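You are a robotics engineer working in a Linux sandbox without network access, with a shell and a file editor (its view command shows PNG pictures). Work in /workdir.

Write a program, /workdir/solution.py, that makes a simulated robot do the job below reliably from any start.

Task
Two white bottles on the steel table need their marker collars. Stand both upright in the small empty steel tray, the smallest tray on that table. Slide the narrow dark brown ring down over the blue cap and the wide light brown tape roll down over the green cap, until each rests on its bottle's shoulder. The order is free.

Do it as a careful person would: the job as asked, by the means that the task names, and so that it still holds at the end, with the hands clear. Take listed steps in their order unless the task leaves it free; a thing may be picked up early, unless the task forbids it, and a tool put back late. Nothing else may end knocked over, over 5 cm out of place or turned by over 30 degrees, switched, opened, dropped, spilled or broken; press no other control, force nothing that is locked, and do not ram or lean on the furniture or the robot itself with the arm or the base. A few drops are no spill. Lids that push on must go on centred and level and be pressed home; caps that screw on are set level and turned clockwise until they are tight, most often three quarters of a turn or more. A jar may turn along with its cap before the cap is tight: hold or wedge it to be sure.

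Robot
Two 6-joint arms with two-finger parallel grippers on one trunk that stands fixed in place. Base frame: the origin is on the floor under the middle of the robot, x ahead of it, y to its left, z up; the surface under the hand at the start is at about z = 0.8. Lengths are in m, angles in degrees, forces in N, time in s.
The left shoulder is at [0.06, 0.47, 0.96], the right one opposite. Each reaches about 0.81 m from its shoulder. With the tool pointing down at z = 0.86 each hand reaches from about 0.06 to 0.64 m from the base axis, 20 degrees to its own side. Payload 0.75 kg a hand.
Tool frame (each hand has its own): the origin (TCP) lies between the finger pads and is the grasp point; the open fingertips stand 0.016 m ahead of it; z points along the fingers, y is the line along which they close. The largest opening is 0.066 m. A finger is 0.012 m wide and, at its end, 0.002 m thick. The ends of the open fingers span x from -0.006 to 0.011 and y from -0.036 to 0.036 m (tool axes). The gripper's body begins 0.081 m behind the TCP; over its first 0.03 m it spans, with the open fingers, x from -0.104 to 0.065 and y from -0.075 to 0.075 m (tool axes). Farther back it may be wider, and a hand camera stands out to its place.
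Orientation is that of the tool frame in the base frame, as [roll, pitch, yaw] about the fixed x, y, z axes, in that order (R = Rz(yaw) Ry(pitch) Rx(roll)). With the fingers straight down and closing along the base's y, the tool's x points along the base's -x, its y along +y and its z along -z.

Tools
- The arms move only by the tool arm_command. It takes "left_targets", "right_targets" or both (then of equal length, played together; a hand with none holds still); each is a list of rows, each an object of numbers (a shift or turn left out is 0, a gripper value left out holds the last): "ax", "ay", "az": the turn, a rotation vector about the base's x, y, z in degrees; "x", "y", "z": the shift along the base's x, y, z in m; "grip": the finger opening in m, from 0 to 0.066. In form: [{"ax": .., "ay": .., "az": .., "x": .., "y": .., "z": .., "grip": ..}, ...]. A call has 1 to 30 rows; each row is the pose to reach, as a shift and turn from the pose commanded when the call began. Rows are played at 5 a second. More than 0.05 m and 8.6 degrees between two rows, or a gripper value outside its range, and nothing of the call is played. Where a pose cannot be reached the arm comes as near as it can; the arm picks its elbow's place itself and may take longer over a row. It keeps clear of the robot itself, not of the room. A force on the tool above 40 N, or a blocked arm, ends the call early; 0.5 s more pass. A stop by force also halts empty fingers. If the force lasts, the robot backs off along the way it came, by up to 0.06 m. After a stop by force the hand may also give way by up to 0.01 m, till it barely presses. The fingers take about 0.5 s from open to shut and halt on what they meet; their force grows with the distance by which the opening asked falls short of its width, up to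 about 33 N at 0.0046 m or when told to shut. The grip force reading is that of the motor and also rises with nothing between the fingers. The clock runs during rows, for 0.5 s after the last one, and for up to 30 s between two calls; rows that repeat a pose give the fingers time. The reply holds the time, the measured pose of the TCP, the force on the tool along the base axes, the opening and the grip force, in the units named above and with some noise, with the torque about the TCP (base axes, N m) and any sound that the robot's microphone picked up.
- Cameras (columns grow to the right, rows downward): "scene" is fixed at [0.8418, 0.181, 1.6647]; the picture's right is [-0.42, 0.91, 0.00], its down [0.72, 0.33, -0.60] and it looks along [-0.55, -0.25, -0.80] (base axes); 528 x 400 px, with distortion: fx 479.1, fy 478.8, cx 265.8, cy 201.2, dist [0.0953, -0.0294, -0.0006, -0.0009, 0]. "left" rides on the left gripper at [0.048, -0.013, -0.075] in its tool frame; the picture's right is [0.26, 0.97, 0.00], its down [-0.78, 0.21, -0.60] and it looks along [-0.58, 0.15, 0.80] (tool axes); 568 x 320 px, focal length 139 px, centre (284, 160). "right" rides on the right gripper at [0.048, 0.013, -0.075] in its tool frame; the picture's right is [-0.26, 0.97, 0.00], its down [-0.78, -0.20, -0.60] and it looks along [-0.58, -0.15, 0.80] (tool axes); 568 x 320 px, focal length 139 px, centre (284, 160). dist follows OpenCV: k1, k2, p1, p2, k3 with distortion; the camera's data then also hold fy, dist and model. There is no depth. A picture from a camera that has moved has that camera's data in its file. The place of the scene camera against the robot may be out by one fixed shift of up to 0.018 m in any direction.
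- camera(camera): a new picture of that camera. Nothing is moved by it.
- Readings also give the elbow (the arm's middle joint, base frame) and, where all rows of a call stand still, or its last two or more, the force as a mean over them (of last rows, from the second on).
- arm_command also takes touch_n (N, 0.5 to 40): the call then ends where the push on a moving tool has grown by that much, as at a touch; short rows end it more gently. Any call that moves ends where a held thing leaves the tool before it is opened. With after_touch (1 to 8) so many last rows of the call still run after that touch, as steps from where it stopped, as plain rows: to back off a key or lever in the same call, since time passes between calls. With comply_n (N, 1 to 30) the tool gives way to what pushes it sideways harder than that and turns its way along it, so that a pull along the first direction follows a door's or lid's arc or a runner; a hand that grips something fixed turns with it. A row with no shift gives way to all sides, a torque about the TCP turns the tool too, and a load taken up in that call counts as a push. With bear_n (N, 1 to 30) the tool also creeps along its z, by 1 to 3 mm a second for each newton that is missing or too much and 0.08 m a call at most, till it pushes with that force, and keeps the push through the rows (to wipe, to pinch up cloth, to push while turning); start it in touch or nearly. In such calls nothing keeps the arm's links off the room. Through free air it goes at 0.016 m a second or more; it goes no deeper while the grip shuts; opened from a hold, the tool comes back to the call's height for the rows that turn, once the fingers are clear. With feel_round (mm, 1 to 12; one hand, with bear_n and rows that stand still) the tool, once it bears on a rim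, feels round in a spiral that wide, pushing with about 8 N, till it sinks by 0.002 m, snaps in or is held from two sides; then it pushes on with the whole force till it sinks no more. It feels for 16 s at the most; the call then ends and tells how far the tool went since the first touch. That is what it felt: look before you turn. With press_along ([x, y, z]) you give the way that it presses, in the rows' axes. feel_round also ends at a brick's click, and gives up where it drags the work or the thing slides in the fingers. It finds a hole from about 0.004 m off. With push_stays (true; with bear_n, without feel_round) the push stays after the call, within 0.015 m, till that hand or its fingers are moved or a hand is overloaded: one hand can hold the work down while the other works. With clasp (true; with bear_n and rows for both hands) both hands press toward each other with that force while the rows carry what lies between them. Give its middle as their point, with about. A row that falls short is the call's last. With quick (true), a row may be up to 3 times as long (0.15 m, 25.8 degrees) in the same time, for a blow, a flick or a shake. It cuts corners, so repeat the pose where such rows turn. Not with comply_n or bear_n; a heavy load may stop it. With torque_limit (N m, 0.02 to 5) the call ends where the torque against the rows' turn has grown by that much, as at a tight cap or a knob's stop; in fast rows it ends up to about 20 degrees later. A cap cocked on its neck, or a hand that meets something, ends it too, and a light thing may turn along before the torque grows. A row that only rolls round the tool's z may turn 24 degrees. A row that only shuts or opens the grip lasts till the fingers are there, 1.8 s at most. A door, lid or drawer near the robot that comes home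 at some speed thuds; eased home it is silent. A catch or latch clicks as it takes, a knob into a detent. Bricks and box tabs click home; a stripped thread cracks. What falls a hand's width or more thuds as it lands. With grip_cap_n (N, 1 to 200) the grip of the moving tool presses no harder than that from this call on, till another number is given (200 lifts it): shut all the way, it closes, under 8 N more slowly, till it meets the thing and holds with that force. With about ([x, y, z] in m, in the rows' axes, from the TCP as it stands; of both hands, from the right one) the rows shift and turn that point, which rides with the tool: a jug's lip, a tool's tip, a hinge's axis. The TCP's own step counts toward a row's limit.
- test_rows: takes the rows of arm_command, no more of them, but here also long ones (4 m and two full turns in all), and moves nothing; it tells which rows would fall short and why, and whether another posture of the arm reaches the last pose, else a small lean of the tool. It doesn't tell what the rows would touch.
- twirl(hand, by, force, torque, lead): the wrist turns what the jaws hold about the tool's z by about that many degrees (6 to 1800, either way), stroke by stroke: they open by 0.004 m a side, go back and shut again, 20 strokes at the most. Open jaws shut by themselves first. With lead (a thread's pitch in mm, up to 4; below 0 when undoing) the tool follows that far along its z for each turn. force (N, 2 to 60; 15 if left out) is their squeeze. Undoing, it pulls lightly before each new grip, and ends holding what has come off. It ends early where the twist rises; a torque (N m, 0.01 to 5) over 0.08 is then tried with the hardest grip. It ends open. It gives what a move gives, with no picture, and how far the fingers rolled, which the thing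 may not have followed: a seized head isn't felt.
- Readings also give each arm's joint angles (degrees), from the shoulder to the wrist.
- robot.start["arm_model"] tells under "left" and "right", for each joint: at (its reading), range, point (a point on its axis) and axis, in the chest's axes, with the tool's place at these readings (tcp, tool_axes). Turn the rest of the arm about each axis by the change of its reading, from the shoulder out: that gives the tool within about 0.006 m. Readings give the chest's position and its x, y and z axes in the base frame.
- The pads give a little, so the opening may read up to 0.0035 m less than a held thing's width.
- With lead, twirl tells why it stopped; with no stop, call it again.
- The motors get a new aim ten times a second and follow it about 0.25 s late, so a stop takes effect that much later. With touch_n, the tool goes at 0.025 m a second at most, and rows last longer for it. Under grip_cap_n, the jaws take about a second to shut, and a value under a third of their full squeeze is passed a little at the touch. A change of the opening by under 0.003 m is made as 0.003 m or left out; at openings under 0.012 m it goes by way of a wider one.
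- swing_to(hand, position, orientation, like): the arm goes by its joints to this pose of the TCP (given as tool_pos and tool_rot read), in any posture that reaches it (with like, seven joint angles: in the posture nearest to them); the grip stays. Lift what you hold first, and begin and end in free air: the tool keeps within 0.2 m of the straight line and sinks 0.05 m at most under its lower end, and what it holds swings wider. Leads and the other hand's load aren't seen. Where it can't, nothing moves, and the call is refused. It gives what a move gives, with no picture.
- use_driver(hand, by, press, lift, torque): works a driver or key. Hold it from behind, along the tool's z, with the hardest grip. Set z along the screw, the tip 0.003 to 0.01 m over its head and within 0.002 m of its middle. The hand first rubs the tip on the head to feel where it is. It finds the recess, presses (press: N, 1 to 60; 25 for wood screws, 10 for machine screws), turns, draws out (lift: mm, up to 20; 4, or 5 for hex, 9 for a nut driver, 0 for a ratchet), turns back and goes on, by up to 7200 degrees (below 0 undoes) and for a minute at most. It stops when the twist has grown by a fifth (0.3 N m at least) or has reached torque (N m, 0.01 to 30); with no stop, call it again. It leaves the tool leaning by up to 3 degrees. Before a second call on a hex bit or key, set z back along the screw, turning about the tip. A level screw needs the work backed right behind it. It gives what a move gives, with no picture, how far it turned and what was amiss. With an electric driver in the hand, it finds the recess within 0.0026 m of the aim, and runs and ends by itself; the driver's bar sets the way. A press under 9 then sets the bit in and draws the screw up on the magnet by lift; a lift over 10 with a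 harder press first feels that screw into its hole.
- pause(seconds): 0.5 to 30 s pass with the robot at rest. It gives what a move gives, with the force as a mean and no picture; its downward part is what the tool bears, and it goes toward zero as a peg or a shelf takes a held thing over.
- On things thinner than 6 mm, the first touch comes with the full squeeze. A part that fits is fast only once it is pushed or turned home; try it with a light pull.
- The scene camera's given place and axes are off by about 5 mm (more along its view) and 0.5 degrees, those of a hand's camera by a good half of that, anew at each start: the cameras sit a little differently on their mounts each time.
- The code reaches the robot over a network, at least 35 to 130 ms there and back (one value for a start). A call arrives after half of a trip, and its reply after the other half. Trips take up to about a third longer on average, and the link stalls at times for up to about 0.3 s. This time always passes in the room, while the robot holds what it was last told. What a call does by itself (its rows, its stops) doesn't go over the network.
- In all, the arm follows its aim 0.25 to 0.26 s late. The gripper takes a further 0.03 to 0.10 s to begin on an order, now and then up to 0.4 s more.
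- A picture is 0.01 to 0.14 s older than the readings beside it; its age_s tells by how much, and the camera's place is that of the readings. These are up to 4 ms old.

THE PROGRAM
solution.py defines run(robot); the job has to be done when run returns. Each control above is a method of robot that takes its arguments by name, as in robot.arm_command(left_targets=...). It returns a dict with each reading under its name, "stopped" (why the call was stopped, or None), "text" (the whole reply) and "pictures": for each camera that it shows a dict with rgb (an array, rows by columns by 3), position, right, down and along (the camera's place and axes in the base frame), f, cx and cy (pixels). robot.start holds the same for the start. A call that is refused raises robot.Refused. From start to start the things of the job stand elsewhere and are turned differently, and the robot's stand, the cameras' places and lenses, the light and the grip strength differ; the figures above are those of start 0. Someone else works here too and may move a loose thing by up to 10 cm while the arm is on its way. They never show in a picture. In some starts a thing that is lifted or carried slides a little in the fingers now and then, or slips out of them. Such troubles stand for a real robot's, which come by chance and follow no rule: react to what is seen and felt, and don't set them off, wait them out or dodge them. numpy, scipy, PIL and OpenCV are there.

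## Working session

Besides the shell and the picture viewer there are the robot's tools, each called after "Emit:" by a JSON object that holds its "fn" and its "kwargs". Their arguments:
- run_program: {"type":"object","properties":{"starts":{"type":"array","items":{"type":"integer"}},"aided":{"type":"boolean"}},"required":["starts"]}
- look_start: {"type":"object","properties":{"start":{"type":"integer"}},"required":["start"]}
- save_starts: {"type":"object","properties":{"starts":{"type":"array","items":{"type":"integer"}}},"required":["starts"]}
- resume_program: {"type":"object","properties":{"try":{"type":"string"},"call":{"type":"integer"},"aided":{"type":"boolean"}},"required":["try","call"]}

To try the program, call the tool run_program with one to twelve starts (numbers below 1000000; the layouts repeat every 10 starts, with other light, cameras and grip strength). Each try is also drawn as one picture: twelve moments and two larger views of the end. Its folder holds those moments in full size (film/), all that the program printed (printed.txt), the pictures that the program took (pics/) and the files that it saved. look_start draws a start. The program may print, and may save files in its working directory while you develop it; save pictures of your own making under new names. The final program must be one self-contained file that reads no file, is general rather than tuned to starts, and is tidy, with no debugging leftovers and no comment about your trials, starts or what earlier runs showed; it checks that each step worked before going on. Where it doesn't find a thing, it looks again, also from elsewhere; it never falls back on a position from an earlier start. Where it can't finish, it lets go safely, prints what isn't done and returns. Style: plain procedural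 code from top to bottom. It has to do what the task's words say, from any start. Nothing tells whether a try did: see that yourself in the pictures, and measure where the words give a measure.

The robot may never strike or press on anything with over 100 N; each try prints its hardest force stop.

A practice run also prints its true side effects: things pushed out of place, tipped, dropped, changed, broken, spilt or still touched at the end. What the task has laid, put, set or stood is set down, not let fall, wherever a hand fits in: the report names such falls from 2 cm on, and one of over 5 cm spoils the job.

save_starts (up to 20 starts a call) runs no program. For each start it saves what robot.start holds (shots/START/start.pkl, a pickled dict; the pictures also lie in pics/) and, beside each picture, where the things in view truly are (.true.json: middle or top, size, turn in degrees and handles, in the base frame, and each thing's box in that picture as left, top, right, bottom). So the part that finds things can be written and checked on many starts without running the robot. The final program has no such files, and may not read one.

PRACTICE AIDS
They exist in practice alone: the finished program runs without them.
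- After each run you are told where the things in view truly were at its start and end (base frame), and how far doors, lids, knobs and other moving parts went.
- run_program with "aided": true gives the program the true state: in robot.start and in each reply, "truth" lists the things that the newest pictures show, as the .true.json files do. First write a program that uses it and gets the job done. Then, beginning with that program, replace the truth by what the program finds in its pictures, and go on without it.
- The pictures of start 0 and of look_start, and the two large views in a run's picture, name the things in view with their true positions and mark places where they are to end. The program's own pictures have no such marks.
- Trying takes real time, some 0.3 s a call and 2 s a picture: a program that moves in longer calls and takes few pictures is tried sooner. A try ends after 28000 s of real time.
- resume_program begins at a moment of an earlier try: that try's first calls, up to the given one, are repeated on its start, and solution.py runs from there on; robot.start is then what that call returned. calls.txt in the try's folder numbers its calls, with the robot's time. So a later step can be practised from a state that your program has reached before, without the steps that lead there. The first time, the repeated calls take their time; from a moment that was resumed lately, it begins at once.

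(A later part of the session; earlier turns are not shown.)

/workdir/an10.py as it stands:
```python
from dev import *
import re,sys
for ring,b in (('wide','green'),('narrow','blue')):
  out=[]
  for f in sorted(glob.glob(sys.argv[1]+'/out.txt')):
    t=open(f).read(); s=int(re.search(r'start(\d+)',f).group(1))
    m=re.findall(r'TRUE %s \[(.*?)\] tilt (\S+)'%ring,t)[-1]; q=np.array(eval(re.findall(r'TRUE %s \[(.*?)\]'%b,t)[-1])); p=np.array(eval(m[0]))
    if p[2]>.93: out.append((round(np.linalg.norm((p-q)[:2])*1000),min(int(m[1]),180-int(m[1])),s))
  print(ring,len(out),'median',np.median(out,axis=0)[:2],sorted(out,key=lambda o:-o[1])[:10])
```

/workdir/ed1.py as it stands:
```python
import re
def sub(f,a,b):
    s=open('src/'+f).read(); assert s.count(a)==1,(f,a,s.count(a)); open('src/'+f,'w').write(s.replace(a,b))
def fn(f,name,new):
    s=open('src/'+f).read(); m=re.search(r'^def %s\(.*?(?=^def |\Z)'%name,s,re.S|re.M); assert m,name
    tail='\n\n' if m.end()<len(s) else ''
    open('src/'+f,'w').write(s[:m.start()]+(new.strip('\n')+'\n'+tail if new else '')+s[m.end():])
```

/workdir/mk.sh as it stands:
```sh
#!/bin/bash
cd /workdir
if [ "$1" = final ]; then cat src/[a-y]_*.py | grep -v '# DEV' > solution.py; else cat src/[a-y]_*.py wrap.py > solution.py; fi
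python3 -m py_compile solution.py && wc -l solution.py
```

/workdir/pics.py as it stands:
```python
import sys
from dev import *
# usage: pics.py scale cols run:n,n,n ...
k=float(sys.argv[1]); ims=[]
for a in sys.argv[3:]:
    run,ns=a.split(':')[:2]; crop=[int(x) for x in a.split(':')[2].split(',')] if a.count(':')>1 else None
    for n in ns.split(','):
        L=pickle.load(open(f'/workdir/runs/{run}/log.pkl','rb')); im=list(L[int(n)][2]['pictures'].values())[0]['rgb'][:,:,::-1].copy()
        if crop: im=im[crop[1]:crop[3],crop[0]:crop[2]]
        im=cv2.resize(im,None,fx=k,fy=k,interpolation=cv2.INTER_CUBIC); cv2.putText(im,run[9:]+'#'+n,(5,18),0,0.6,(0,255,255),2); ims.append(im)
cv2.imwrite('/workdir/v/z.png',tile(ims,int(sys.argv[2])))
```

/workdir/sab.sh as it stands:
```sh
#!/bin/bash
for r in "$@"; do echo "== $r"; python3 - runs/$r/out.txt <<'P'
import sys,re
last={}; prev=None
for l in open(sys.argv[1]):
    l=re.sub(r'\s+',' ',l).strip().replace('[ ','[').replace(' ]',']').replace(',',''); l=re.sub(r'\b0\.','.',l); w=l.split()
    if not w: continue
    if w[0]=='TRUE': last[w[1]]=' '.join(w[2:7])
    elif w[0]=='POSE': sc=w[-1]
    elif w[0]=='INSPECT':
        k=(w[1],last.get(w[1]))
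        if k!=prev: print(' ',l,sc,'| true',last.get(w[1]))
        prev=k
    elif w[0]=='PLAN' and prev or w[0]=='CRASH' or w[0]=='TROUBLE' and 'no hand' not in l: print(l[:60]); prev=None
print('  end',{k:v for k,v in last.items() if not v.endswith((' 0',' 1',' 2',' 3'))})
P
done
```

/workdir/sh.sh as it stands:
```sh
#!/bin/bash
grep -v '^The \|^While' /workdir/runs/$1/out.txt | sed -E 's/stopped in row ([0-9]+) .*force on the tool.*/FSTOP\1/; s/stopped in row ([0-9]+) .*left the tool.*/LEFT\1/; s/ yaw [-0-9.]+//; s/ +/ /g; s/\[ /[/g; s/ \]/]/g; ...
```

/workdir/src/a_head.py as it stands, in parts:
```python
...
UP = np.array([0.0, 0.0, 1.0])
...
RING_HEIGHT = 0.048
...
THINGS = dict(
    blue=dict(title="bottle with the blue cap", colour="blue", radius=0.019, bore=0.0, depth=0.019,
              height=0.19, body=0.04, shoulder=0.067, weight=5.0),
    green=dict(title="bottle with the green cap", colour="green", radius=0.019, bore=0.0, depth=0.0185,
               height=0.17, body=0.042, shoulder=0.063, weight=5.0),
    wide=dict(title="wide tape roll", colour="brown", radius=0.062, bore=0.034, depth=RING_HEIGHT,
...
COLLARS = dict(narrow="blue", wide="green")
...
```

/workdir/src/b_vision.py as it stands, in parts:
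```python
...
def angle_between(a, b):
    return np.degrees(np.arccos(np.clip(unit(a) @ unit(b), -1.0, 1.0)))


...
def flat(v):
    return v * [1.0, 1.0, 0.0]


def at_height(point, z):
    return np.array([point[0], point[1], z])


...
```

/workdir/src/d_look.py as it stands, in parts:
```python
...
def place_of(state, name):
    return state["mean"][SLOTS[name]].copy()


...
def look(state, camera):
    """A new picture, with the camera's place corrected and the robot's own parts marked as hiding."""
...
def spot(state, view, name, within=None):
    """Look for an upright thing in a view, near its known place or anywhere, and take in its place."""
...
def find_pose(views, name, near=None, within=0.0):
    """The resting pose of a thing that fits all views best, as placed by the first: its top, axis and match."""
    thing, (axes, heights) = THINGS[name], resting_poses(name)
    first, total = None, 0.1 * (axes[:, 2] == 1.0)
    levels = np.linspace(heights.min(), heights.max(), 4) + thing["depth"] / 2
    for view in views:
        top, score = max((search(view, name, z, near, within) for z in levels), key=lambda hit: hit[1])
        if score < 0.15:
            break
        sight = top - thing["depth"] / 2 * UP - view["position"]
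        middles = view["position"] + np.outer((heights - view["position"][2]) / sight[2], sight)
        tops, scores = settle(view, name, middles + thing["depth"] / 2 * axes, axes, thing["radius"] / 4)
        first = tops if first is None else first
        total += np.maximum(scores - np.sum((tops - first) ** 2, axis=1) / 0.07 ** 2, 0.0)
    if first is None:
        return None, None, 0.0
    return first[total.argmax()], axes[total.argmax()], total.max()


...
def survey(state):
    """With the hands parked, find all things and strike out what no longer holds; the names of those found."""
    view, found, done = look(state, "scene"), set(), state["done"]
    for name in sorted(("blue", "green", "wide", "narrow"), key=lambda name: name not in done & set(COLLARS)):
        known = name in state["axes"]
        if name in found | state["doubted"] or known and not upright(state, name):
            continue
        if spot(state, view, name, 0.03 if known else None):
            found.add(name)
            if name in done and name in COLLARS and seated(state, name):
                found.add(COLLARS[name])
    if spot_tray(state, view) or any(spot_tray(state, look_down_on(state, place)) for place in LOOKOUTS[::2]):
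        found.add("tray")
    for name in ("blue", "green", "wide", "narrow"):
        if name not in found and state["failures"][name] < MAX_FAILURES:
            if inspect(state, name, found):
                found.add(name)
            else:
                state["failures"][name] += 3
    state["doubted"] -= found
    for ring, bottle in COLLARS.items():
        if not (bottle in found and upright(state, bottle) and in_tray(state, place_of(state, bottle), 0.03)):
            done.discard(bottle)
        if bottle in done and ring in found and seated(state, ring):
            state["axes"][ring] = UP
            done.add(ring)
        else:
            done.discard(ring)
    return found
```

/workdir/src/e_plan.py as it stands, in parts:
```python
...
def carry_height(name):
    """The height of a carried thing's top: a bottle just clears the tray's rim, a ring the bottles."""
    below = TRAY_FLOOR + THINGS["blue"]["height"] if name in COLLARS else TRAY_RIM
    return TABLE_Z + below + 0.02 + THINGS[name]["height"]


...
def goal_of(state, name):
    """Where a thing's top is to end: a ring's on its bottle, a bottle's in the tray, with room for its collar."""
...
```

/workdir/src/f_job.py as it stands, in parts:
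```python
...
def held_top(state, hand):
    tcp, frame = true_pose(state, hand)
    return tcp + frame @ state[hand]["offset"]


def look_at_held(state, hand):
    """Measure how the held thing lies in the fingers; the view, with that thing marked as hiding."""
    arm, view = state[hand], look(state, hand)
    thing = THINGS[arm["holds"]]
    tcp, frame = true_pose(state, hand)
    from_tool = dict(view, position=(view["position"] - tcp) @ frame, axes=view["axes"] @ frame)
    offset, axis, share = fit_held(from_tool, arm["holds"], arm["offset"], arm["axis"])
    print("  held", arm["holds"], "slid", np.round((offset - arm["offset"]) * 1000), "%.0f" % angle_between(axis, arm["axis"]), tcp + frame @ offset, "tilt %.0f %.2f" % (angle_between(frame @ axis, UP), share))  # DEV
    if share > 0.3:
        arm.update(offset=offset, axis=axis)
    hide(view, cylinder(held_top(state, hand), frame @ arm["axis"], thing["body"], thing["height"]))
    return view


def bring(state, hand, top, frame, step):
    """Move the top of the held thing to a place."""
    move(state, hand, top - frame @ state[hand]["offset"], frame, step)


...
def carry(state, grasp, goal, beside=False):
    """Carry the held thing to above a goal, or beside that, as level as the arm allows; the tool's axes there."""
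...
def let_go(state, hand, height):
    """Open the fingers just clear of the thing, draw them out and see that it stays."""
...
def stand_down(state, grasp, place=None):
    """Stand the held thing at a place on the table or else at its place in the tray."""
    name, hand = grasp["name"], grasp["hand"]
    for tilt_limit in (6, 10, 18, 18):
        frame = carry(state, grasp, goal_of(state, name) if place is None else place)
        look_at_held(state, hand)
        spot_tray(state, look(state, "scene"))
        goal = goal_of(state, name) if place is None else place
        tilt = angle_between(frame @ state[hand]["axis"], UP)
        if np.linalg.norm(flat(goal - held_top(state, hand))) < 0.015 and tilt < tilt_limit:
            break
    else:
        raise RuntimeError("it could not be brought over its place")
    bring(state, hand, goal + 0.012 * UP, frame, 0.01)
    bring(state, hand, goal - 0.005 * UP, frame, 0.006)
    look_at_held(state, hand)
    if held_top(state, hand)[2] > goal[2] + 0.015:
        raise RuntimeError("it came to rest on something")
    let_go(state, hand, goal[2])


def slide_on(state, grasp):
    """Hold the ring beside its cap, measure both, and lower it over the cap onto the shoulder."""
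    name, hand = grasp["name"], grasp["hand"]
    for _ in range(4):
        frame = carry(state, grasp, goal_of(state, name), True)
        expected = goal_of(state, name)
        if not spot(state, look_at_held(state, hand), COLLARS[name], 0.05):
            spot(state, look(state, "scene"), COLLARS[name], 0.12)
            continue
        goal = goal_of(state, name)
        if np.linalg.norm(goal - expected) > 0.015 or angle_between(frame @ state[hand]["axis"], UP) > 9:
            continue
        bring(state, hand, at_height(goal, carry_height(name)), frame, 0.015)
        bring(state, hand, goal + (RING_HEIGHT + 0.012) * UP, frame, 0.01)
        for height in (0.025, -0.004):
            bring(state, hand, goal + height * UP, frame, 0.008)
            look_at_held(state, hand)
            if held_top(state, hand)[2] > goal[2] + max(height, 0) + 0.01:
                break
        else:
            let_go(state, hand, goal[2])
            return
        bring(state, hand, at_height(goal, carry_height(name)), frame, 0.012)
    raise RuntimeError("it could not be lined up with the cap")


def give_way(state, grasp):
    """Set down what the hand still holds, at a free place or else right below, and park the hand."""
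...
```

```bash
cd /workdir && cat > e.py <<'E'
from ed1 import *
sub('d_look.py','None, 0.1 * (axes[:, 2] == 1.0)','None, 0.18 * (axes[:, 2] == 1.0)')
fn('f_job.py','slide_on','''
def slide_on(state, grasp):
    """Hold the ring beside its cap, measure both, and lower it in checked steps onto the shoulder."""
    name, hand = grasp["name"], grasp["hand"]
    tilt_limit = 7 + state["failures"][name]
    for _ in range(4):
        frame = carry(state, grasp, goal_of(state, name), True)
        expected = goal_of(state, name)
        if not spot(state, look_at_held(state, hand), COLLARS[name], 0.05):
            spot(state, look(state, "scene"), COLLARS[name], 0.12)
            continue
        goal = goal_of(state, name)
        if np.linalg.norm(goal - expected) > 0.015 or held_tilt(state, hand, frame) > tilt_limit:
            continue
        bring(state, hand, at_height(goal, carry_height(name)), frame, 0.015)
        for height, leeway in ((RING_HEIGHT + 0.012, 2), (0.025, 3), (-0.004, 6)):
            bring(state, hand, goal + height * UP, frame, 0.008)
            look_at_held(state, hand)
            caught = held_top(state, hand)[2] > goal[2] + max(height, 0) + 0.01 and height < RING_HEIGHT
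            if caught or held_tilt(state, hand, frame) > tilt_limit + leeway:
                break
        else:
            let_go(state, hand, goal[2])
            return
        bring(state, hand, at_height(goal, carry_height(name)), frame, 0.012)
    raise RuntimeError("it could not be lined up with the cap")
''')
sub('f_job.py','''def look_at_held(''','''def held_tilt(state, hand, frame):
    return angle_between(frame @ state[hand]["axis"], UP)


def look_at_held(''')
sub('f_job.py','''        tilt = angle_between(frame @ state[hand]["axis"], UP)
        if np.linalg.norm(flat(goal - held_top(state, hand))) < 0.015 and tilt < tilt_limit:''','''        if np.linalg.norm(flat(goal - held_top(state, hand))) < 0.015 and held_tilt(state, hand, frame) < tilt_limit:''')
E
python3 e.py; ./mk.sh
```

```text
1288 solution.py
```

Emit:
{"fn": "run_program", "kwargs": {"starts": [63,65,66,68,69,70,71,72,73,74,75,76], "aided": true}}

```text
start 63: the program ran to its end; ended at 123 s after 98 calls; force stops 0; side effects: none; picture: runs/019_start63/film.png
truly, at the start (base frame, m): saline bottle middle [0.314, 0.367, 0.895], turned 6.0 degrees; steel tray top [0.528, 0.05, 0.804], turned 79.0 degrees; nearly spent tape roll middle [0.275, 0.165, 0.824], turned -49.0 degrees; peptone bottle middle [0.465, -0.266, 0.885], turned -12.0 degrees; spare tape roll middle [0.262, -0.059, 0.824], turned 9.0 degrees; steel freezing tray middle [0.528, 0.05, 0.821], turned 79.0 degrees
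truly, at the end (base frame, m): saline bottle middle [0.501, 0.134, 0.899], turned 35.0 degrees; steel tray top [0.528, 0.05, 0.804], turned 79.0 degrees; nearly spent tape roll middle [0.501, 0.134, 0.967], turned -5.0 degrees; peptone bottle middle [0.484, -0.004, 0.889], turned 24.0 degrees; spare tape roll middle [0.484, -0.005, 0.954], turned -29.0 degrees; steel cup middle [0.607, 0.462, 0.851], turned 5.0 degrees
truly, parts that move: third carton left flap turns from 90 (shut) to 0 (open) degrees: -0 at the start, -0 to -0 on the way, -0 at the end; third carton front flap turns from 90 (shut) to 0 (open) degrees: 0 at the start, 0 to 0 on the way, 0 at the end

start 65: the program ran to its end; ended at 153 s after 112 calls; force stops 0; side effects: none; picture: runs/019_start65/film.png
truly, at the start (base frame, m): saline bottle middle [0.294, 0.22, 0.895], turned 80.0 degrees; steel tray top [0.5, -0.071, 0.804], turned -90.0 degrees; nearly spent tape roll middle [0.284, 0.043, 0.824], turned 105.0 degrees; peptone bottle middle [0.416, -0.315, 0.885], turned 111.0 degrees; spare tape roll middle [0.269, -0.213, 0.824], turned 102.0 degrees; steel freezing tray middle [0.5, -0.071, 0.821], turned -90.0 degrees
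truly, at the end (base frame, m): saline bottle middle [0.466, 0.002, 0.899], turned 109.0 degrees; steel tray top [0.5, -0.071, 0.804], turned -90.0 degrees; nearly spent tape roll middle [0.463, 0.002, 0.967], turned 173.0 degrees; peptone bottle middle [0.464, -0.142, 0.889], turned 127.0 degrees; spare tape roll middle [0.464, -0.142, 0.954], turned 74.0 degrees
truly, parts that move: third carton left flap turns from 90 (shut) to 0 (open) degrees: -0 at the start, -0 to -0 on the way, -0 at the end; third carton front flap turns from 90 (shut) to 0 (open) degrees: 0 at the start, 0 to 0 on the way, 0 at the end
TROUBLE narrow it is no longer where it was

start 66: the program ran to its end; ended at 160 s after 117 calls; force stops 0; side effects: none; picture: runs/019_start66/film.png
truly, at the start (base frame, m): saline bottle middle [0.307, 0.205, 0.895], turned 38.0 degrees; steel tray top [0.532, -0.065, 0.804], turned 80.0 degrees; nearly spent tape roll middle [0.262, 0.041, 0.824], turned 47.0 degrees; peptone bottle middle [0.474, -0.326, 0.885], turned 166.0 degrees; spare tape roll middle [0.275, -0.29, 0.824], turned 142.0 degrees; steel freezing tray middle [0.532, -0.065, 0.821], turned 80.0 degrees
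truly, at the end (base frame, m): saline bottle middle [0.509, 0.001, 0.899], turned 83.0 degrees; nearly spent tape roll middle [0.508, 0.005, 0.967], turned 85.0 degrees; peptone bottle middle [0.483, -0.128, 0.889], turned -175.0 degrees; spare tape roll middle [0.485, -0.129, 0.954], turned 123.0 degrees; third carton front flap middle [0.521, -0.59, 0.802], turned to 0.0 degrees (shut 90.0, open 0.0)
truly, parts that move: third carton front flap turns from 90 (shut) to 0 (open) degrees: 0 at the start, 0 to 0 on the way, 0 at the end; third carton left flap turns from 90 (shut) to 0 (open) degrees: -0 at the start, -0 to -0 on the way, -0 at the end; third carton lid turns from 90 (shut) to 0 (open) degrees: -0 at the start, -0 to -0 on the way, -0 at the end
TROUBLE wide it is no longer where it was

start 68: the program ran to its end; ended at 114 s after 98 calls; force stops 0; side effects: none; picture: runs/019_start68/film.png
truly, at the start (base frame, m): saline bottle middle [0.381, 0.052, 0.895], turned 102.0 degrees; steel tray top [0.506, -0.175, 0.804], turned -93.0 degrees; nearly spent tape roll middle [0.263, -0.079, 0.824], turned 102.0 degrees; peptone bottle middle [0.373, -0.474, 0.885], turned 147.0 degrees; spare tape roll middle [0.3, -0.27, 0.824], turned -90.0 degrees; steel freezing tray middle [0.506, -0.175, 0.821], turned -93.0 degrees
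truly, at the end (base frame, m): saline bottle middle [0.478, -0.105, 0.899], turned 85.0 degrees; steel tray top [0.506, -0.175, 0.804], turned -93.0 degrees; nearly spent tape roll middle [0.478, -0.106, 0.967], turned 127.0 degrees; peptone bottle middle [0.469, -0.243, 0.889], turned 177.0 degrees; spare tape roll middle [0.469, -0.243, 0.954], turned -83.0 degrees
truly, parts that move: third carton front flap turns from 90 (shut) to 0 (open) degrees: 0 at the start, 0 to 0 on the way, 0 at the end; third carton left flap turns from 90 (shut) to 0 (open) degrees: -0 at the start, -0 to -0 on the way, -0 at the end

start 69: the program ran to its end; ended at 238 s after 172 calls; force stops 0; side effects: none; picture: runs/019_start69/film.png
truly, at the start (base frame, m): saline bottle middle [0.358, 0.407, 0.895], turned 65.0 degrees; steel tray top [0.506, 0.059, 0.804], turned 87.0 degrees; nearly spent tape roll middle [0.251, 0.236, 0.824], turned 22.0 degrees; peptone bottle middle [0.535, -0.238, 0.885], turned -64.0 degrees; spare tape roll middle [0.278, -0.027, 0.824], turned 58.0 degrees; steel freezing tray middle [0.506, 0.059, 0.821], turned 87.0 degrees
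truly, at the end (base frame, m): saline bottle middle [0.48, 0.123, 0.899], turned -155.0 degrees; steel tray top [0.508, 0.057, 0.804], turned 86.0 degrees; nearly spent tape roll middle [0.48, 0.126, 0.967], turned 88.0 degrees; peptone bottle middle [0.466, 0.001, 0.889], turned -27.0 degrees; spare tape roll middle [0.467, 0.0, 0.954], turned 19.0 degrees
truly, parts that move: third carton left flap turns from 90 (shut) to 0 (open) degrees: -0 at the start, -0 to -0 on the way, -0 at the end; third carton front flap turns from 90 (shut) to 0 (open) degrees: 0 at the start, 0 to 0 on the way, 0 at the end
#37 l t=44 n=26 [0.399, 0.3085, 1.0513] F1 w 0.0 stopped in row 10 (left hand): the held thing left the tool;
TROUBLE blue it slipped out of the fingers
TROUBLE wide it could not be lined up with the cap

start 70: the program ran to its end; ended at 130 s after 106 calls; force stops 0; side effects: none; picture: runs/019_start70/film.png
truly, at the start (base frame, m): saline bottle middle [0.438, 0.214, 0.895], turned -86.0 degrees; steel tray top [0.5, -0.003, 0.804], turned -90.0 degrees; nearly spent tape roll middle [0.312, 0.203, 0.824], turned -70.0 degrees; peptone bottle middle [0.565, -0.229, 0.885], turned -85.0 degrees; spare tape roll middle [0.281, -0.219, 0.824], turned 37.0 degrees; steel freezing tray middle [0.5, -0.003, 0.821], turned -90.0 degrees
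truly, at the end (base frame, m): saline bottle middle [0.466, 0.068, 0.899], turned -97.0 degrees; steel tray top [0.5, -0.003, 0.804], turned -90.0 degrees; nearly spent tape roll middle [0.464, 0.07, 0.967], turned -41.0 degrees; peptone bottle middle [0.471, -0.076, 0.889], turned -67.0 degrees; spare tape roll middle [0.468, -0.078, 0.954], turned -3.0 degrees
truly, parts that move: third carton left flap turns from 90 (shut) to 0 (open) degrees: -0 at the start, -0 to -0 on the way, -0 at the end

start 71: the program ran to its end; ended at 224 s after 172 calls; force stops 0; side effects: none; picture: runs/019_start71/film.png
truly, at the start (base frame, m): saline bottle middle [0.414, 0.379, 0.895], turned -87.0 degrees; steel tray top [0.536, 0.136, 0.804], turned 100.0 degrees; nearly spent tape roll middle [0.253, 0.389, 0.824], turned 84.0 degrees; peptone bottle middle [0.39, -0.173, 0.885], turned -79.0 degrees; spare tape roll middle [0.269, 0.083, 0.824], turned 100.0 degrees; steel freezing tray middle [0.536, 0.136, 0.821], turned 100.0 degrees; steel cup middle [0.607, 0.484, 0.851], turned 5.0 degrees
truly, at the end (base frame, m): saline bottle middle [0.491, 0.194, 0.899], turned -109.0 degrees; steel tray top [0.536, 0.136, 0.804], turned 100.0 degrees; nearly spent tape roll middle [0.494, 0.194, 0.967], turned 119.0 degrees; peptone bottle middle [0.524, 0.052, 0.889], turned -36.0 degrees; spare tape roll middle [0.521, 0.057, 0.954], turned -162.0 degrees
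truly, parts that move: third carton left flap turns from 90 (shut) to 0 (open) degrees: -0 at the start, -0 to -0 on the way, -0 at the end
#36 l t=40 n=5 [0.2978, -0.0522, 1.0401] F3 w 0.0 stopped in row 5 (left hand): the held thing left the tool;
TROUBLE green it slipped out of the fingers
#75 l t=93 n=4 [0.4141, 0.3774, 1.0549] F1 w 0.0 stopped in row 4 (left hand): the held thing left the tool; t
TROUBLE blue it slipped out of the fingers
#92 l t=115 n=4 [0.4187, 0.3762, 1.0542] F0 w 0.0 stopped in row 4 (left hand): the held thing left the tool;
TROUBLE blue it slipped out of the fingers

start 72: the program ran to its end; ended at 162 s after 119 calls; force stops 0; side effects: none; picture: runs/019_start72/film.png
truly, at the start (base frame, m): saline bottle middle [0.526, 0.084, 0.895], turned -88.0 degrees; steel tray top [0.611, -0.17, 0.804], turned -91.0 degrees; nearly spent tape roll middle [0.302, -0.12, 0.824], turned -158.0 degrees; peptone bottle middle [0.492, -0.535, 0.885], turned 68.0 degrees; spare tape roll middle [0.317, -0.446, 0.824], turned -74.0 degrees; third carton front flap middle [0.572, -0.641, 0.802], turned to 0.0 degrees (shut 90.0, open 0.0)
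truly, at the end (base frame, m): saline bottle middle [0.577, -0.098, 0.899], turned -136.0 degrees; steel tray top [0.611, -0.17, 0.804], turned -91.0 degrees; nearly spent tape roll middle [0.576, -0.1, 0.967], turned 149.0 degrees; peptone bottle middle [0.572, -0.232, 0.889], turned 103.0 degrees; spare tape roll middle [0.572, -0.232, 0.954], turned -79.0 degrees
truly, parts that move: third carton front flap turns from 90 (shut) to 0 (open) degrees: 0 at the start, 0 to 0 on the way, 0 at the end; third carton lid turns from 90 (shut) to 0 (open) degrees: -0 at the start, -0 to -0 on the way, -0 at the end; third carton left flap turns from 90 (shut) to 0 (open) degrees: -0 at the start, -0 to -0 on the way, -0 at the end

start 73: the program ran to its end; ended at 163 s after 116 calls; force stops 0; side effects: none; picture: runs/019_start73/film.png
truly, at the start (base frame, m): saline bottle middle [0.314, 0.367, 0.895], turned 6.0 degrees; steel tray top [0.528, 0.05, 0.804], turned 79.0 degrees; nearly spent tape roll middle [0.275, 0.165, 0.824], turned -49.0 degrees; peptone bottle middle [0.465, -0.266, 0.885], turned -12.0 degrees; spare tape roll middle [0.262, -0.059, 0.824], turned 9.0 degrees; steel freezing tray middle [0.528, 0.05, 0.821], turned 79.0 degrees
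truly, at the end (base frame, m): saline bottle middle [0.505, 0.136, 0.899], turned 35.0 degrees; steel tray top [0.528, 0.05, 0.804], turned 79.0 degrees; nearly spent tape roll middle [0.503, 0.138, 0.967], turned -3.0 degrees; peptone bottle middle [0.479, 0.005, 0.889], turned 25.0 degrees; spare tape roll middle [0.476, -0.001, 0.954], turned -65.0 degrees; steel cup middle [0.607, 0.461, 0.851], turned 5.0 degrees
truly, parts that move: third carton left flap turns from 90 (shut) to 0 (open) degrees: -0 at the start, -0 to -0 on the way, -0 at the end; third carton front flap turns from 90 (shut) to 0 (open) degrees: 0 at the start, 0 to 0 on the way, 0 at the end
TROUBLE wide it is no longer where it was

start 74: the program ran to its end; ended at 120 s after 98 calls; force stops 0; side effects: none; picture: runs/019_start74/film.png
truly, at the start (base frame, m): saline bottle middle [0.371, 0.382, 0.895], turned -111.0 degrees; steel tray top [0.527, 0.072, 0.804], turned 98.0 degrees; nearly spent tape roll middle [0.255, 0.164, 0.824], turned -10.0 degrees; peptone bottle middle [0.476, -0.256, 0.885], turned -148.0 degrees; spare tape roll middle [0.271, -0.064, 0.824], turned -80.0 degrees; steel freezing tray middle [0.527, 0.072, 0.821], turned 98.0 degrees
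truly, at the end (base frame, m): saline bottle middle [0.47, 0.128, 0.899], turned -135.0 degrees; nearly spent tape roll middle [0.471, 0.13, 0.967], turned 38.0 degrees; peptone bottle middle [0.508, 0.004, 0.889], turned -113.0 degrees; spare tape roll middle [0.503, 0.001, 0.954], turned -126.0 degrees
truly, parts that move: third carton left flap turns from 90 (shut) to 0 (open) degrees: -0 at the start, -0 to -0 on the way, -0 at the end

start 75: the program ran to its end; ended at 126 s after 98 calls; force stops 0; side effects: none; picture: runs/019_start75/film.png
truly, at the start (base frame, m): saline bottle middle [0.294, 0.22, 0.895], turned 80.0 degrees; steel tray top [0.5, -0.071, 0.804], turned -90.0 degrees; nearly spent tape roll middle [0.284, 0.043, 0.824], turned 105.0 degrees; peptone bottle middle [0.416, -0.315, 0.885], turned 111.0 degrees; spare tape roll middle [0.269, -0.213, 0.824], turned 102.0 degrees; steel freezing tray middle [0.5, -0.071, 0.821], turned -90.0 degrees
truly, at the end (base frame, m): saline bottle middle [0.463, 0.003, 0.899], turned 106.0 degrees; steel tray top [0.5, -0.071, 0.804], turned -90.0 degrees; nearly spent tape roll middle [0.46, 0.004, 0.967], turned 144.0 degrees; peptone bottle middle [0.461, -0.142, 0.889], turned 125.0 degrees; spare tape roll middle [0.462, -0.143, 0.954], turned 74.0 degrees
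truly, parts that move: third carton left flap turns from 90 (shut) to 0 (open) degrees: -0 at the start, -0 to -0 on the way, -0 at the end; third carton front flap turns from 90 (shut) to 0 (open) degrees: 0 at the start, 0 to 0 on the way, 0 at the end

start 76: the program ran to its end; ended at 124 s after 100 calls; force stops 0; side effects: none; picture: runs/019_start76/film.png
truly, at the start (base frame, m): saline bottle middle [0.307, 0.205, 0.895], turned 38.0 degrees; steel tray top [0.532, -0.065, 0.804], turned 80.0 degrees; nearly spent tape roll middle [0.262, 0.041, 0.824], turned 47.0 degrees; peptone bottle middle [0.474, -0.326, 0.885], turned 166.0 degrees; spare tape roll middle [0.275, -0.29, 0.824], turned 142.0 degrees; steel freezing tray middle [0.532, -0.065, 0.821], turned 80.0 degrees
truly, at the end (base frame, m): saline bottle middle [0.514, -0.002, 0.899], turned 55.0 degrees; nearly spent tape roll middle [0.513, 0.002, 0.967], turned 89.0 degrees; peptone bottle middle [0.483, -0.119, 0.889], turned -172.0 degrees; spare tape roll middle [0.484, -0.12, 0.954], turned 116.0 degrees; third carton front flap middle [0.521, -0.59, 0.802], turned to 0.0 degrees (shut 90.0, open 0.0)
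truly, parts that move: third carton front flap turns from 90 (shut) to 0 (open) degrees: 0 at the start, 0 to 0 on the way, 0 at the end; third carton left flap turns from 90 (shut) to 0 (open) degrees: -0 at the start, -0 to -0 on the way, -0 at the end; third carton lid turns from 90 (shut) to 0 (open) degrees: -0 at the start, -0 to -0 on the way, -0 at the end
```

```bash
cd /workdir && ./sab.sh 019_start{65,66,69,71,72,73}; python3 an10.py 'runs/019*'; ./sh.sh 019_start69 | awk '/PLAN blue/{p++} /PLAN wide/{p=0} p==2' | grep -v '^#[0-9]* [lr] t=[0-9]* n=[0-9]* \[[^]]*\] F[0-9]* w [.0-9]* $' | cut -c1-200 | head -20
```

```text
== 019_start65
TROUBLE narrow it is no longer where it was
  INSPECT narrow [.3 -.04 .82] [. .01 1.] .42 3.38 | true [.3 -.035 .824] tilt 0
PLAN narrow left 1 40 9.8 None
  end {'narrow': '[.463 .002 .967] tilt 5'}
== 019_start66
TROUBLE wide it is no longer where it was
  INSPECT wide [.347 -.286 .826] [-.04 -.006 .999] .98 3.35 | true [.349 -.291 .824] tilt 0
PLAN wide right 1 25 1.2 None
  INSPECT blue [.506 .004 .898] [-.005 -.004 1.] 1.00 4.11 | true [.509 .002 .899] tilt 1
PLAN narrow left -1 45 11.0 None
  end {'narrow': '[.509 .005 .967] tilt 5'}
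== 019_start69
TROUBLE blue it slipped out of the fingers
  INSPECT blue [.302 .218 .837] [-.173 -.985 .011] .79 3.66 | true [.303 .216 .84] tilt 90
PLAN blue left 0 20 4.0 None
TROUBLE wide it could not be lined up with the cap
  INSPECT wide [.439 -.203 .826] [-.038 -.021 .999] .98 3.56 | true [.443 -.2 .825] tilt 1
PLAN wide right 1 40 5.5 None
  end {'narrow': '[.48 .126 .967] tilt 4'}
== 019_start71
TROUBLE green it slipped out of the fingers
  INSPECT green [.292 -.059 .884] [-.001 -.001 1.] 1.00 4.71 | true [.291 -.06 .885] tilt 0
PLAN green left 0 40 .8 None
TROUBLE blue it slipped out of the fingers
  INSPECT blue [.424 .373 .895] [-.002 .001 1.] 1.00 4.65 | true [.418 .376 .895] tilt 0
PLAN blue left 0 20 .0 None
TROUBLE blue it slipped out of the fingers
  INSPECT blue [.432 .375 .894] [-.002 .001 1.] .99 4.63 | true [.425 .378 .895] tilt 0
PLAN blue left 0 20 .0 None
  end {'narrow': '[.494 .194 .967] tilt 4', 'wide': '[.521 .057 .954] tilt 6'}
== 019_start72
  end {}
== 019_start73
TROUBLE wide it is no longer where it was
  INSPECT wide [.313 -.014 .827] [-.04 .062 .997] .94 3.35 | true [.308 .002 .824] tilt 0
PLAN wide right -1 40 11.5 None
  end {'wide': '[.477 -.001 .954] tilt 7'}
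wide 12 median [1.  1.5] [(6, 7, 73), (6, 6, 71), (5, 6, 74), (4, 4, 70), (3, 2, 66), (1, 2, 76), (0, 1, 63), (1, 1, 65), (1, 1, 69), (1, 1, 75)]
narrow 12 median [3. 3.] [(3, 5, 65), (4, 5, 66), (4, 5, 76), (3, 4, 69), (3, 4, 71), (2, 3, 70), (2, 3, 72), (3, 3, 73), (3, 3, 74), (3, 3, 75)]
PLAN blue left 0 20 4.0 None
#48 l t=68 n=6 [.268 .115 .919] F6 w .066  |#49 follow blue [.285 .124 .842] [-.182 -.983 .006] 1.54 .74
#50 l t=70 n=3 [.278 .124 .879] F7 w .066  |#51 follow blue [.284 .126 .853] [-.223 -.975 -.016] 1.60 .61
#52 l t=71 n=2 [.280 .126 .887] F10 w .066  |#53 follow blue [.284 .126 .849] [-.203 -.978 -.054] 1.57 .74
#54 l t=73 n=4 [.284 .137 .856] F6 w .066  |#55 follow blue [.286 .123 .838] [-.21 -.976 -.064] 1.49 .68
#56 l t=74 n=2 [.288 .132 .845] F14 w .066  |#57 follow blue [.285 .124 .841] [-.22 -.975 -.037] 1.61 .82
#59 l t=79 n=5 [.290 .152 .892] F14 w .037  TRUE blue [.303 .234 .863] tilt 74 |#60
#61 l t=81 n=5 [.293 .178 .931] F17 w .037  TRUE blue [.304 .251 .881] tilt 58 |#62
#63 l t=82 n=5 [.300 .213 .959] F18 w .037  TRUE blue [.306 .272 .893] tilt 42 |#64
#65 l t=84 n=5 [.307 .257 .980] F17 w .037  TRUE blue [.305 .298 .9] tilt 27 |#66
#67 l t=88 n=12 [.317 .302 .989] F16 w .037  TRUE blue [.301 .314 .899] tilt 11 |#68
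#69 l t=90 n=7 [.324 .352 .989] F13 w .037  TRUE blue [.312 .334 .899] tilt 10 |#70
#72 l t=92 n=4 [.325 .353 1.043] F14 w .037  TRUE blue [.312 .333 .954] tilt 11 |#73 held blue slid [4. -1. -4.] 10 [.324 .346 1.05] tilt 10 .81
#74 l t=98 n=24 [.484 .125 1.045] F25 w .037  TRUE blue [.476 .125 .955] tilt 3 |#75 held blue slid [1. -. 2.] 2 [.481 .125 1.052] tilt 2 .84 |#76 tray scene [.51 .053] 86.0 .75
#77 l t=101 n=5 [.483 .123 .997] F25 w .037  TRUE blue [.48 .122 .906] tilt 1
#78 l t=102 n=3 [.483 .123 .989] F17 w .037  TRUE blue [.48 .123 .899] tilt 0 |#79 held blue slid [. -. .] 1 [.48 .123 .995] tilt 1 .84
#81 l t=106 n=6 [.463 .141 1.043] F8 w .066  |#82 spot left blue [.48 .124 .994] .98 1.00 2
#84 l t=110 n=10 [.249 .471 1.131] F11 w .066  |#85 spot scene blue [.48 .119 .994] .98 .99 0 spot scene green [.465 -.006 .974] .98 1.00 0 spot scene wide [.275 -.032 .848] .93 .91 1 spot scene narro
ROUND ['blue' 'green' 'narrow' 'tray' 'wide'] ['wide' 'narrow']
```

View /workdir/runs/019_start69/film.png

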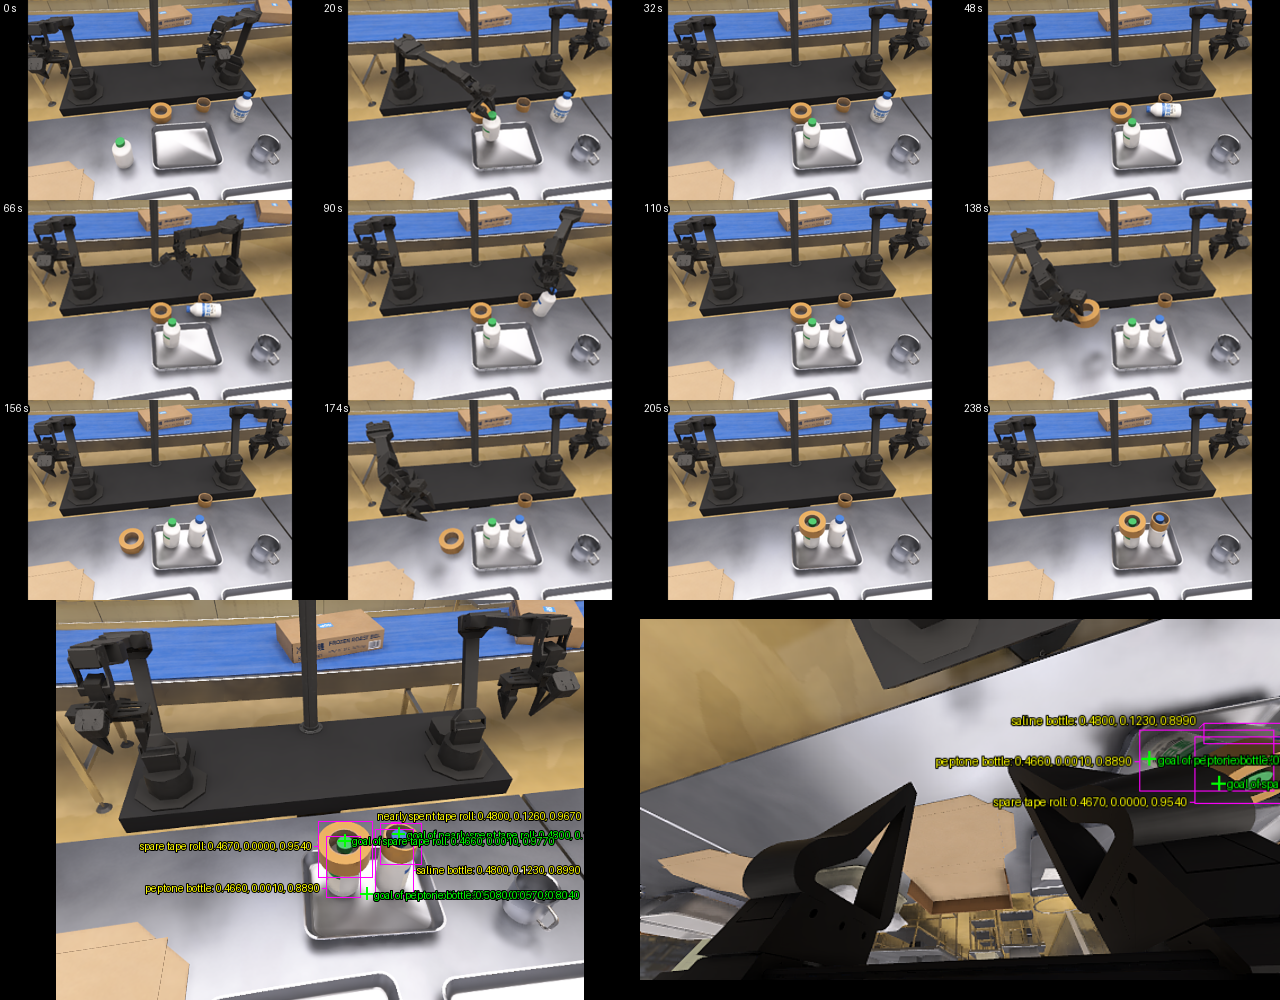

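```bash
cd /workdir && ./sh.sh 019_start66 | grep -E 'spot scene' | tail -4 | cut -c1-330; grep -h PLAN runs/019_start72/out.txt;  grep -h 'tray scene' runs/01[6-9]*/out.txt | awk '{print $NF}' | sort -n | awk '{a[NR]=$1} END{print NR,a[1],a[3],a[10],a[30],a[int(NR/2)]}'; for f in runs/01[6-9]*/out.txt; do grep -m1 'tray scene' $f | awk '{printf "%s ",$NF}'; done; echo; tail -qn1 runs/01[6-9]*/out.txt | sort | uniq -c; python3 pics.py 3 2 019_start66:89:140,180,400,400  019_start66:117:140,180,400,400
```

```text
#61 r t=80 n=6 [.251 -.466 1.129] F9 w .066  |#62 POSE wide [.347 -.285 .85] [. . 1.] 3.35 INSPECT wide [.347 -.286 .826] [-.04 -.006 .999] .98 spot right wide [.346 -.286 .85] .97 .98 2 spot scene wide [.349 -.291 .848] .90 .88 1
#86 r t=114 n=10 [.251 -.464 1.134] F12 w .065  |#87 spot scene wide [.484 -.13 .978] .89 .92 1 spot scene narrow [.26 .04 .848] .91 .74 1 tray scene [.53 -.063] 79.0 .76 |#88
#91 r t=123 n=10 [.250 -.464 1.131] F10 w .065  |#92 POSE blue [.508 .006 .992] [. . 1.] 4.11 INSPECT blue [.506 .004 .898] [-.005 -.004 1.] 1.00 spot right blue [.504 .002 .994] .98 1.00 2 spot scene blue [.506 .002 .994] .98 .99 1
#116 l t=160 n=12 [.244 .466 1.133] F12 w .066  |#117 spot scene wide [.485 -.13 .978] .78 .86 1 spot scene narrow [.508 .005 .991] .59 .80 2 tray scene [.532 -.064] 79.0 .77
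PLAN green right 0 25 0.1 None
PLAN blue left 0 40 12.3 [0.31 0.06 0.99]
PLAN blue right 0 50 1.7 None
PLAN wide right 1 30 2.0 None
PLAN narrow right 1 45 11.2 None
394 0.38 0.42 0.50 0.59 0.79
0.88 0.98 1.05 0.95 0.83 0.75 0.90 0.99 0.73 0.95 0.90 0.96 0.88 0.95 0.91 0.62 0.79 0.87 0.90 0.90 0.97 0.72 0.96 0.86 0.92 0.92 0.94 0.99 0.85 0.77 0.99 0.93 0.90 0.76 0.96 0.95 0.76 0.98 0.89 0.89 0.94 0.81 0.75 0.99 0.81 0.92 0.96 1.02 
     47 Both bottles stand in the tray with their collars on.
      1 Not done: narrow ring.Traceback (most recent call last):
  File "/workdir/pics.py", line 8, in <module>
    L=pickle.load(open(f'/workdir/runs/{run}/log.pkl','rb')); im=list(L[int(n)][2]['pictures'].values())[0]['rgb'][:,:,::-1].copy()
                                                                 ~~~~~~~~~~~~~~~~~~~~~~~~~~~~~~~~~~~~~~~^^^
IndexError: list index out of range
```

View /workdir/v/z.png

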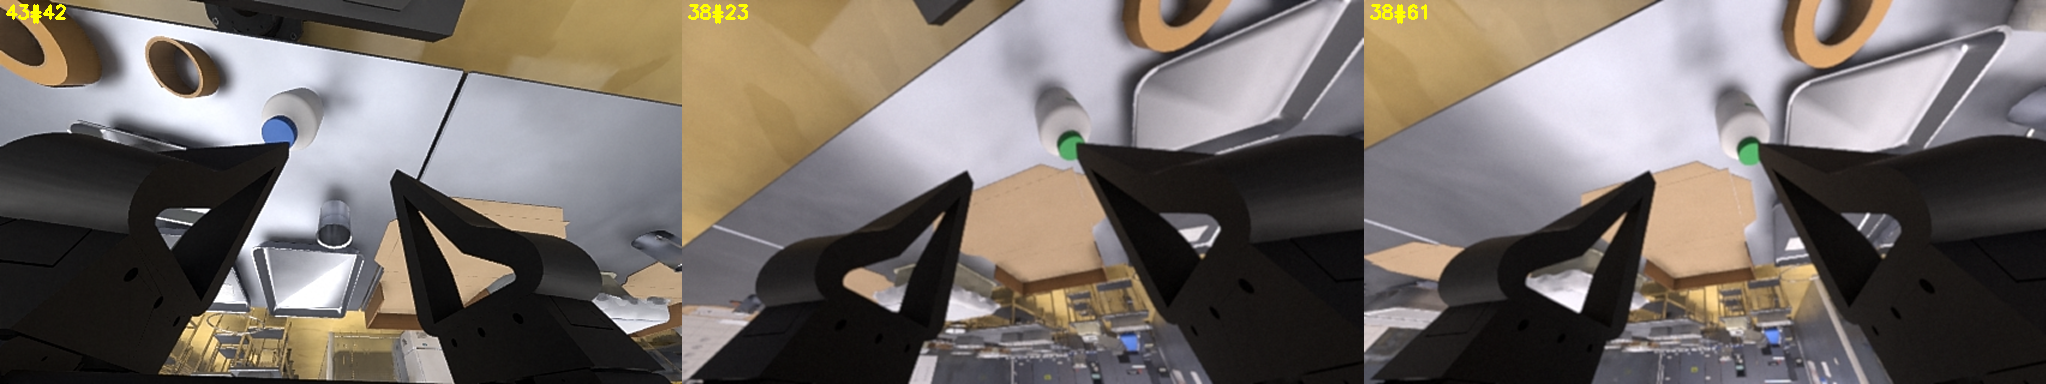

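```bash
cd /workdir && python3 pics.py 3 2 019_start66:87,117:100,200,340,380
```

```text
(no output)
```

View /workdir/v/z.png

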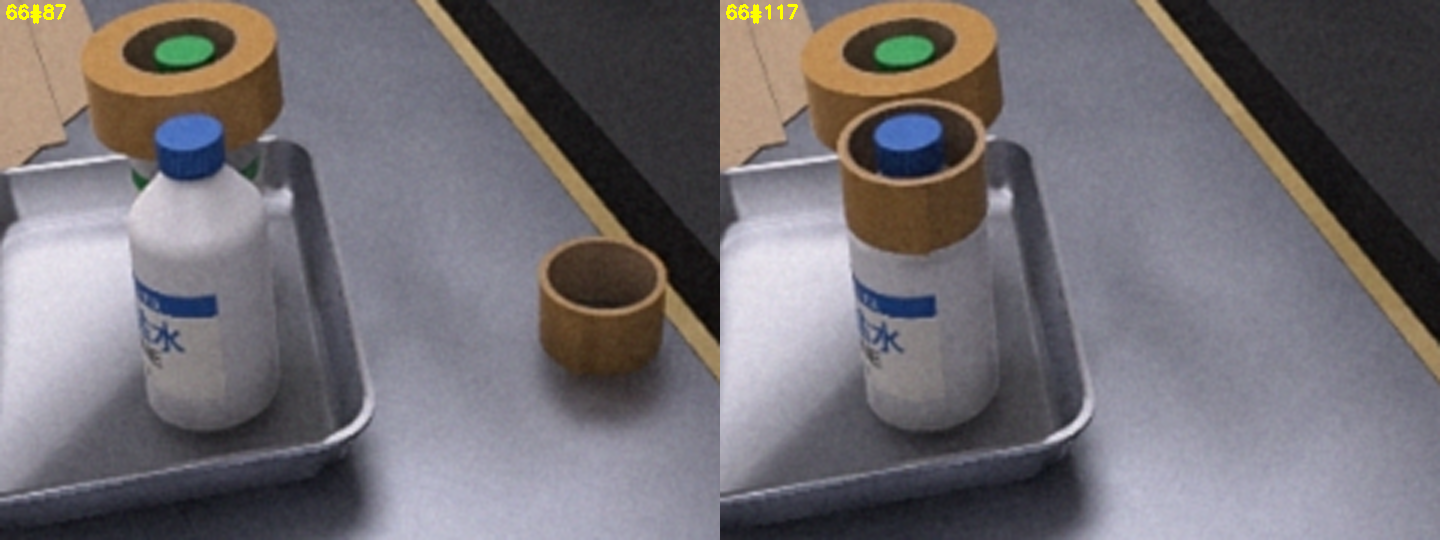

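```bash
cd /workdir && cat > e.py <<'E'
from ed1 import *
sub('d_look.py','''    for name in sorted(("blue", "green", "wide", "narrow"), key=lambda name: name not in done & set(COLLARS)):
''','''    collared = {COLLARS[ring] for ring in done & set(COLLARS)}
    nearest_first = sorted(THINGS, key=lambda name: np.linalg.norm(place_of(state, name) - view["position"]))
    for name in sorted(nearest_first, key=lambda name: name in collared):
''')
sub('d_look.py','for name in ("blue", "green", "wide", "narrow"):','for name in THINGS:')
E
python3 e.py; sed -i "s/^_DOUBT=.*/_DOUBT=['green','blue','wide','narrow']/" wrap.py; ./mk.sh
```

```text
1290 solution.py
```

Emit:
{"fn": "resume_program", "kwargs": {"try": "019_start66", "call": 116, "aided": true}}

```text
start 66: the program ran to its end; ended at 745 s after 247 calls; force stops 0; side effects: none; picture: runs/020_start66/film.png
truly, at the start (base frame, m): saline bottle middle [0.307, 0.205, 0.895], turned 38.0 degrees; steel tray top [0.532, -0.065, 0.804], turned 80.0 degrees; nearly spent tape roll middle [0.262, 0.041, 0.824], turned 47.0 degrees; peptone bottle middle [0.474, -0.326, 0.885], turned 166.0 degrees; spare tape roll middle [0.275, -0.29, 0.824], turned 142.0 degrees; steel freezing tray middle [0.532, -0.065, 0.821], turned 80.0 degrees
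truly, at the end (base frame, m): saline bottle middle [0.509, 0.001, 0.899], turned 83.0 degrees; nearly spent tape roll middle [0.508, 0.005, 0.967], turned 85.0 degrees; peptone bottle middle [0.483, -0.128, 0.889], turned -175.0 degrees; spare tape roll middle [0.485, -0.129, 0.954], turned 123.0 degrees; third carton front flap middle [0.521, -0.59, 0.802], turned to 0.0 degrees (shut 90.0, open 0.0)
truly, parts that move: third carton front flap turns from 90 (shut) to 0 (open) degrees: 0 at the start, 0 to 0 on the way, 0 at the end; third carton left flap turns from 90 (shut) to 0 (open) degrees: -0 at the start, -0 to -0 on the way, -0 at the end; third carton lid turns from 90 (shut) to 0 (open) degrees: -0 at the start, -0 to -0 on the way, -0 at the end
TROUBLE green it is no longer where it was
TROUBLE green no hand can take it
TROUBLE green no hand can take it
TROUBLE blue no hand can take it
TROUBLE blue no hand can take it
TROUBLE blue no hand can take it
TROUBLE green no hand can take it
TROUBLE green no hand can take it
TROUBLE green no hand can take it
TROUBLE blue no hand can take it
TROUBLE blue no hand can take it
TROUBLE blue no hand can take it
TROUBLE green no hand can take it
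TROUBLE green no hand can take it
TROUBLE blue no hand can take it
TROUBLE blue no hand can take it
Not done: bottle with the blue cap, bottle with the gre
```

Emit:
{"fn": "resume_program", "kwargs": {"try": "018_start63", "call": 129, "aided": true}}

```text
start 63: the program ran to its end; ended at 786 s after 224 calls; force stops 0; side effects: none; picture: runs/021_start63/film.png
truly, at the start (base frame, m): saline bottle middle [0.314, 0.367, 0.895], turned 6.0 degrees; steel tray top [0.528, 0.05, 0.804], turned 79.0 degrees; nearly spent tape roll middle [0.275, 0.165, 0.824], turned -49.0 degrees; peptone bottle middle [0.465, -0.266, 0.885], turned -12.0 degrees; spare tape roll middle [0.262, -0.059, 0.824], turned 9.0 degrees; steel freezing tray middle [0.528, 0.05, 0.821], turned 79.0 degrees
truly, at the end (base frame, m): saline bottle middle [0.502, 0.133, 0.899], turned 36.0 degrees; steel tray top [0.528, 0.05, 0.804], turned 79.0 degrees; nearly spent tape roll middle [0.503, 0.134, 0.967], turned 0.0 degrees; peptone bottle middle [0.494, 0.011, 0.889], turned 24.0 degrees; spare tape roll middle [0.488, 0.003, 0.954], turned -39.0 degrees; steel cup middle [0.607, 0.462, 0.851], turned 5.0 degrees
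truly, parts that move: third carton left flap turns from 90 (shut) to 0 (open) degrees: -0 at the start, -0 to -0 on the way, -0 at the end; third carton front flap turns from 90 (shut) to 0 (open) degrees: 0 at the start, 0 to 0 on the way, 0 at the end
TROUBLE green no hand can take it
TROUBLE green no hand can take it
TROUBLE green no hand can take it
TROUBLE blue no hand can take it
TROUBLE blue no hand can take it
TROUBLE blue no hand can take it
TROUBLE green no hand can take it
TROUBLE green no hand can take it
TROUBLE green no hand can take it
TROUBLE blue no hand can take it
TROUBLE blue no hand can take it
TROUBLE blue no hand can take it
TROUBLE green no hand can take it
TROUBLE green no hand can take it
TROUBLE blue no hand can take it
TROUBLE blue no hand can take it
Not done: bottle with the blue cap, bottle with the green cap, w
```

Emit:
{"fn": "resume_program", "kwargs": {"try": "019_start72", "call": 118, "aided": true}}

```text
start 72: the program ran to its end; ended at 523 s after 141 calls; force stops 0; side effects: none; picture: runs/022_start72/film.png
truly, at the start (base frame, m): saline bottle middle [0.526, 0.084, 0.895], turned -88.0 degrees; steel tray top [0.611, -0.17, 0.804], turned -91.0 degrees; nearly spent tape roll middle [0.302, -0.12, 0.824], turned -158.0 degrees; peptone bottle middle [0.492, -0.535, 0.885], turned 68.0 degrees; spare tape roll middle [0.317, -0.446, 0.824], turned -74.0 degrees; third carton front flap middle [0.572, -0.641, 0.802], turned to 0.0 degrees (shut 90.0, open 0.0)
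truly, at the end (base frame, m): saline bottle middle [0.577, -0.098, 0.899], turned -136.0 degrees; steel tray top [0.611, -0.17, 0.804], turned -91.0 degrees; nearly spent tape roll middle [0.576, -0.1, 0.967], turned 149.0 degrees; peptone bottle middle [0.572, -0.232, 0.889], turned 103.0 degrees; spare tape roll middle [0.572, -0.232, 0.954], turned -79.0 degrees
truly, parts that move: third carton front flap turns from 90 (shut) to 0 (open) degrees: 0 at the start, 0 to 0 on the way, 0 at the end; third carton lid turns from 90 (shut) to 0 (open) degrees: -0 at the start, -0 to -0 on the way, -0 at the end; third carton left flap turns from 90 (shut) to 0 (open) degrees: -0 at the start, -0 to -0 on the way, -0 at the end
TROUBLE green no hand can take it
TROUBLE green no hand can take it
TROUBLE green no hand can take it
TROUBLE blue no hand can take it
TROUBLE blue no hand can take it
TROUBLE blue no hand can take it
TROUBLE green no hand can take it
TROUBLE green no hand can take it
TROUBLE green no hand can take it
TROUBLE blue no hand can take it
TROUBLE blue no hand can take it
TROUBLE blue no hand can take it
TROUBLE green no hand can take it
TROUBLE green no hand can take it
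TROUBLE blue no hand can take it
TROUBLE blue no hand can take it
Not done: bottle with the blue cap, bottle with the green cap, w
```

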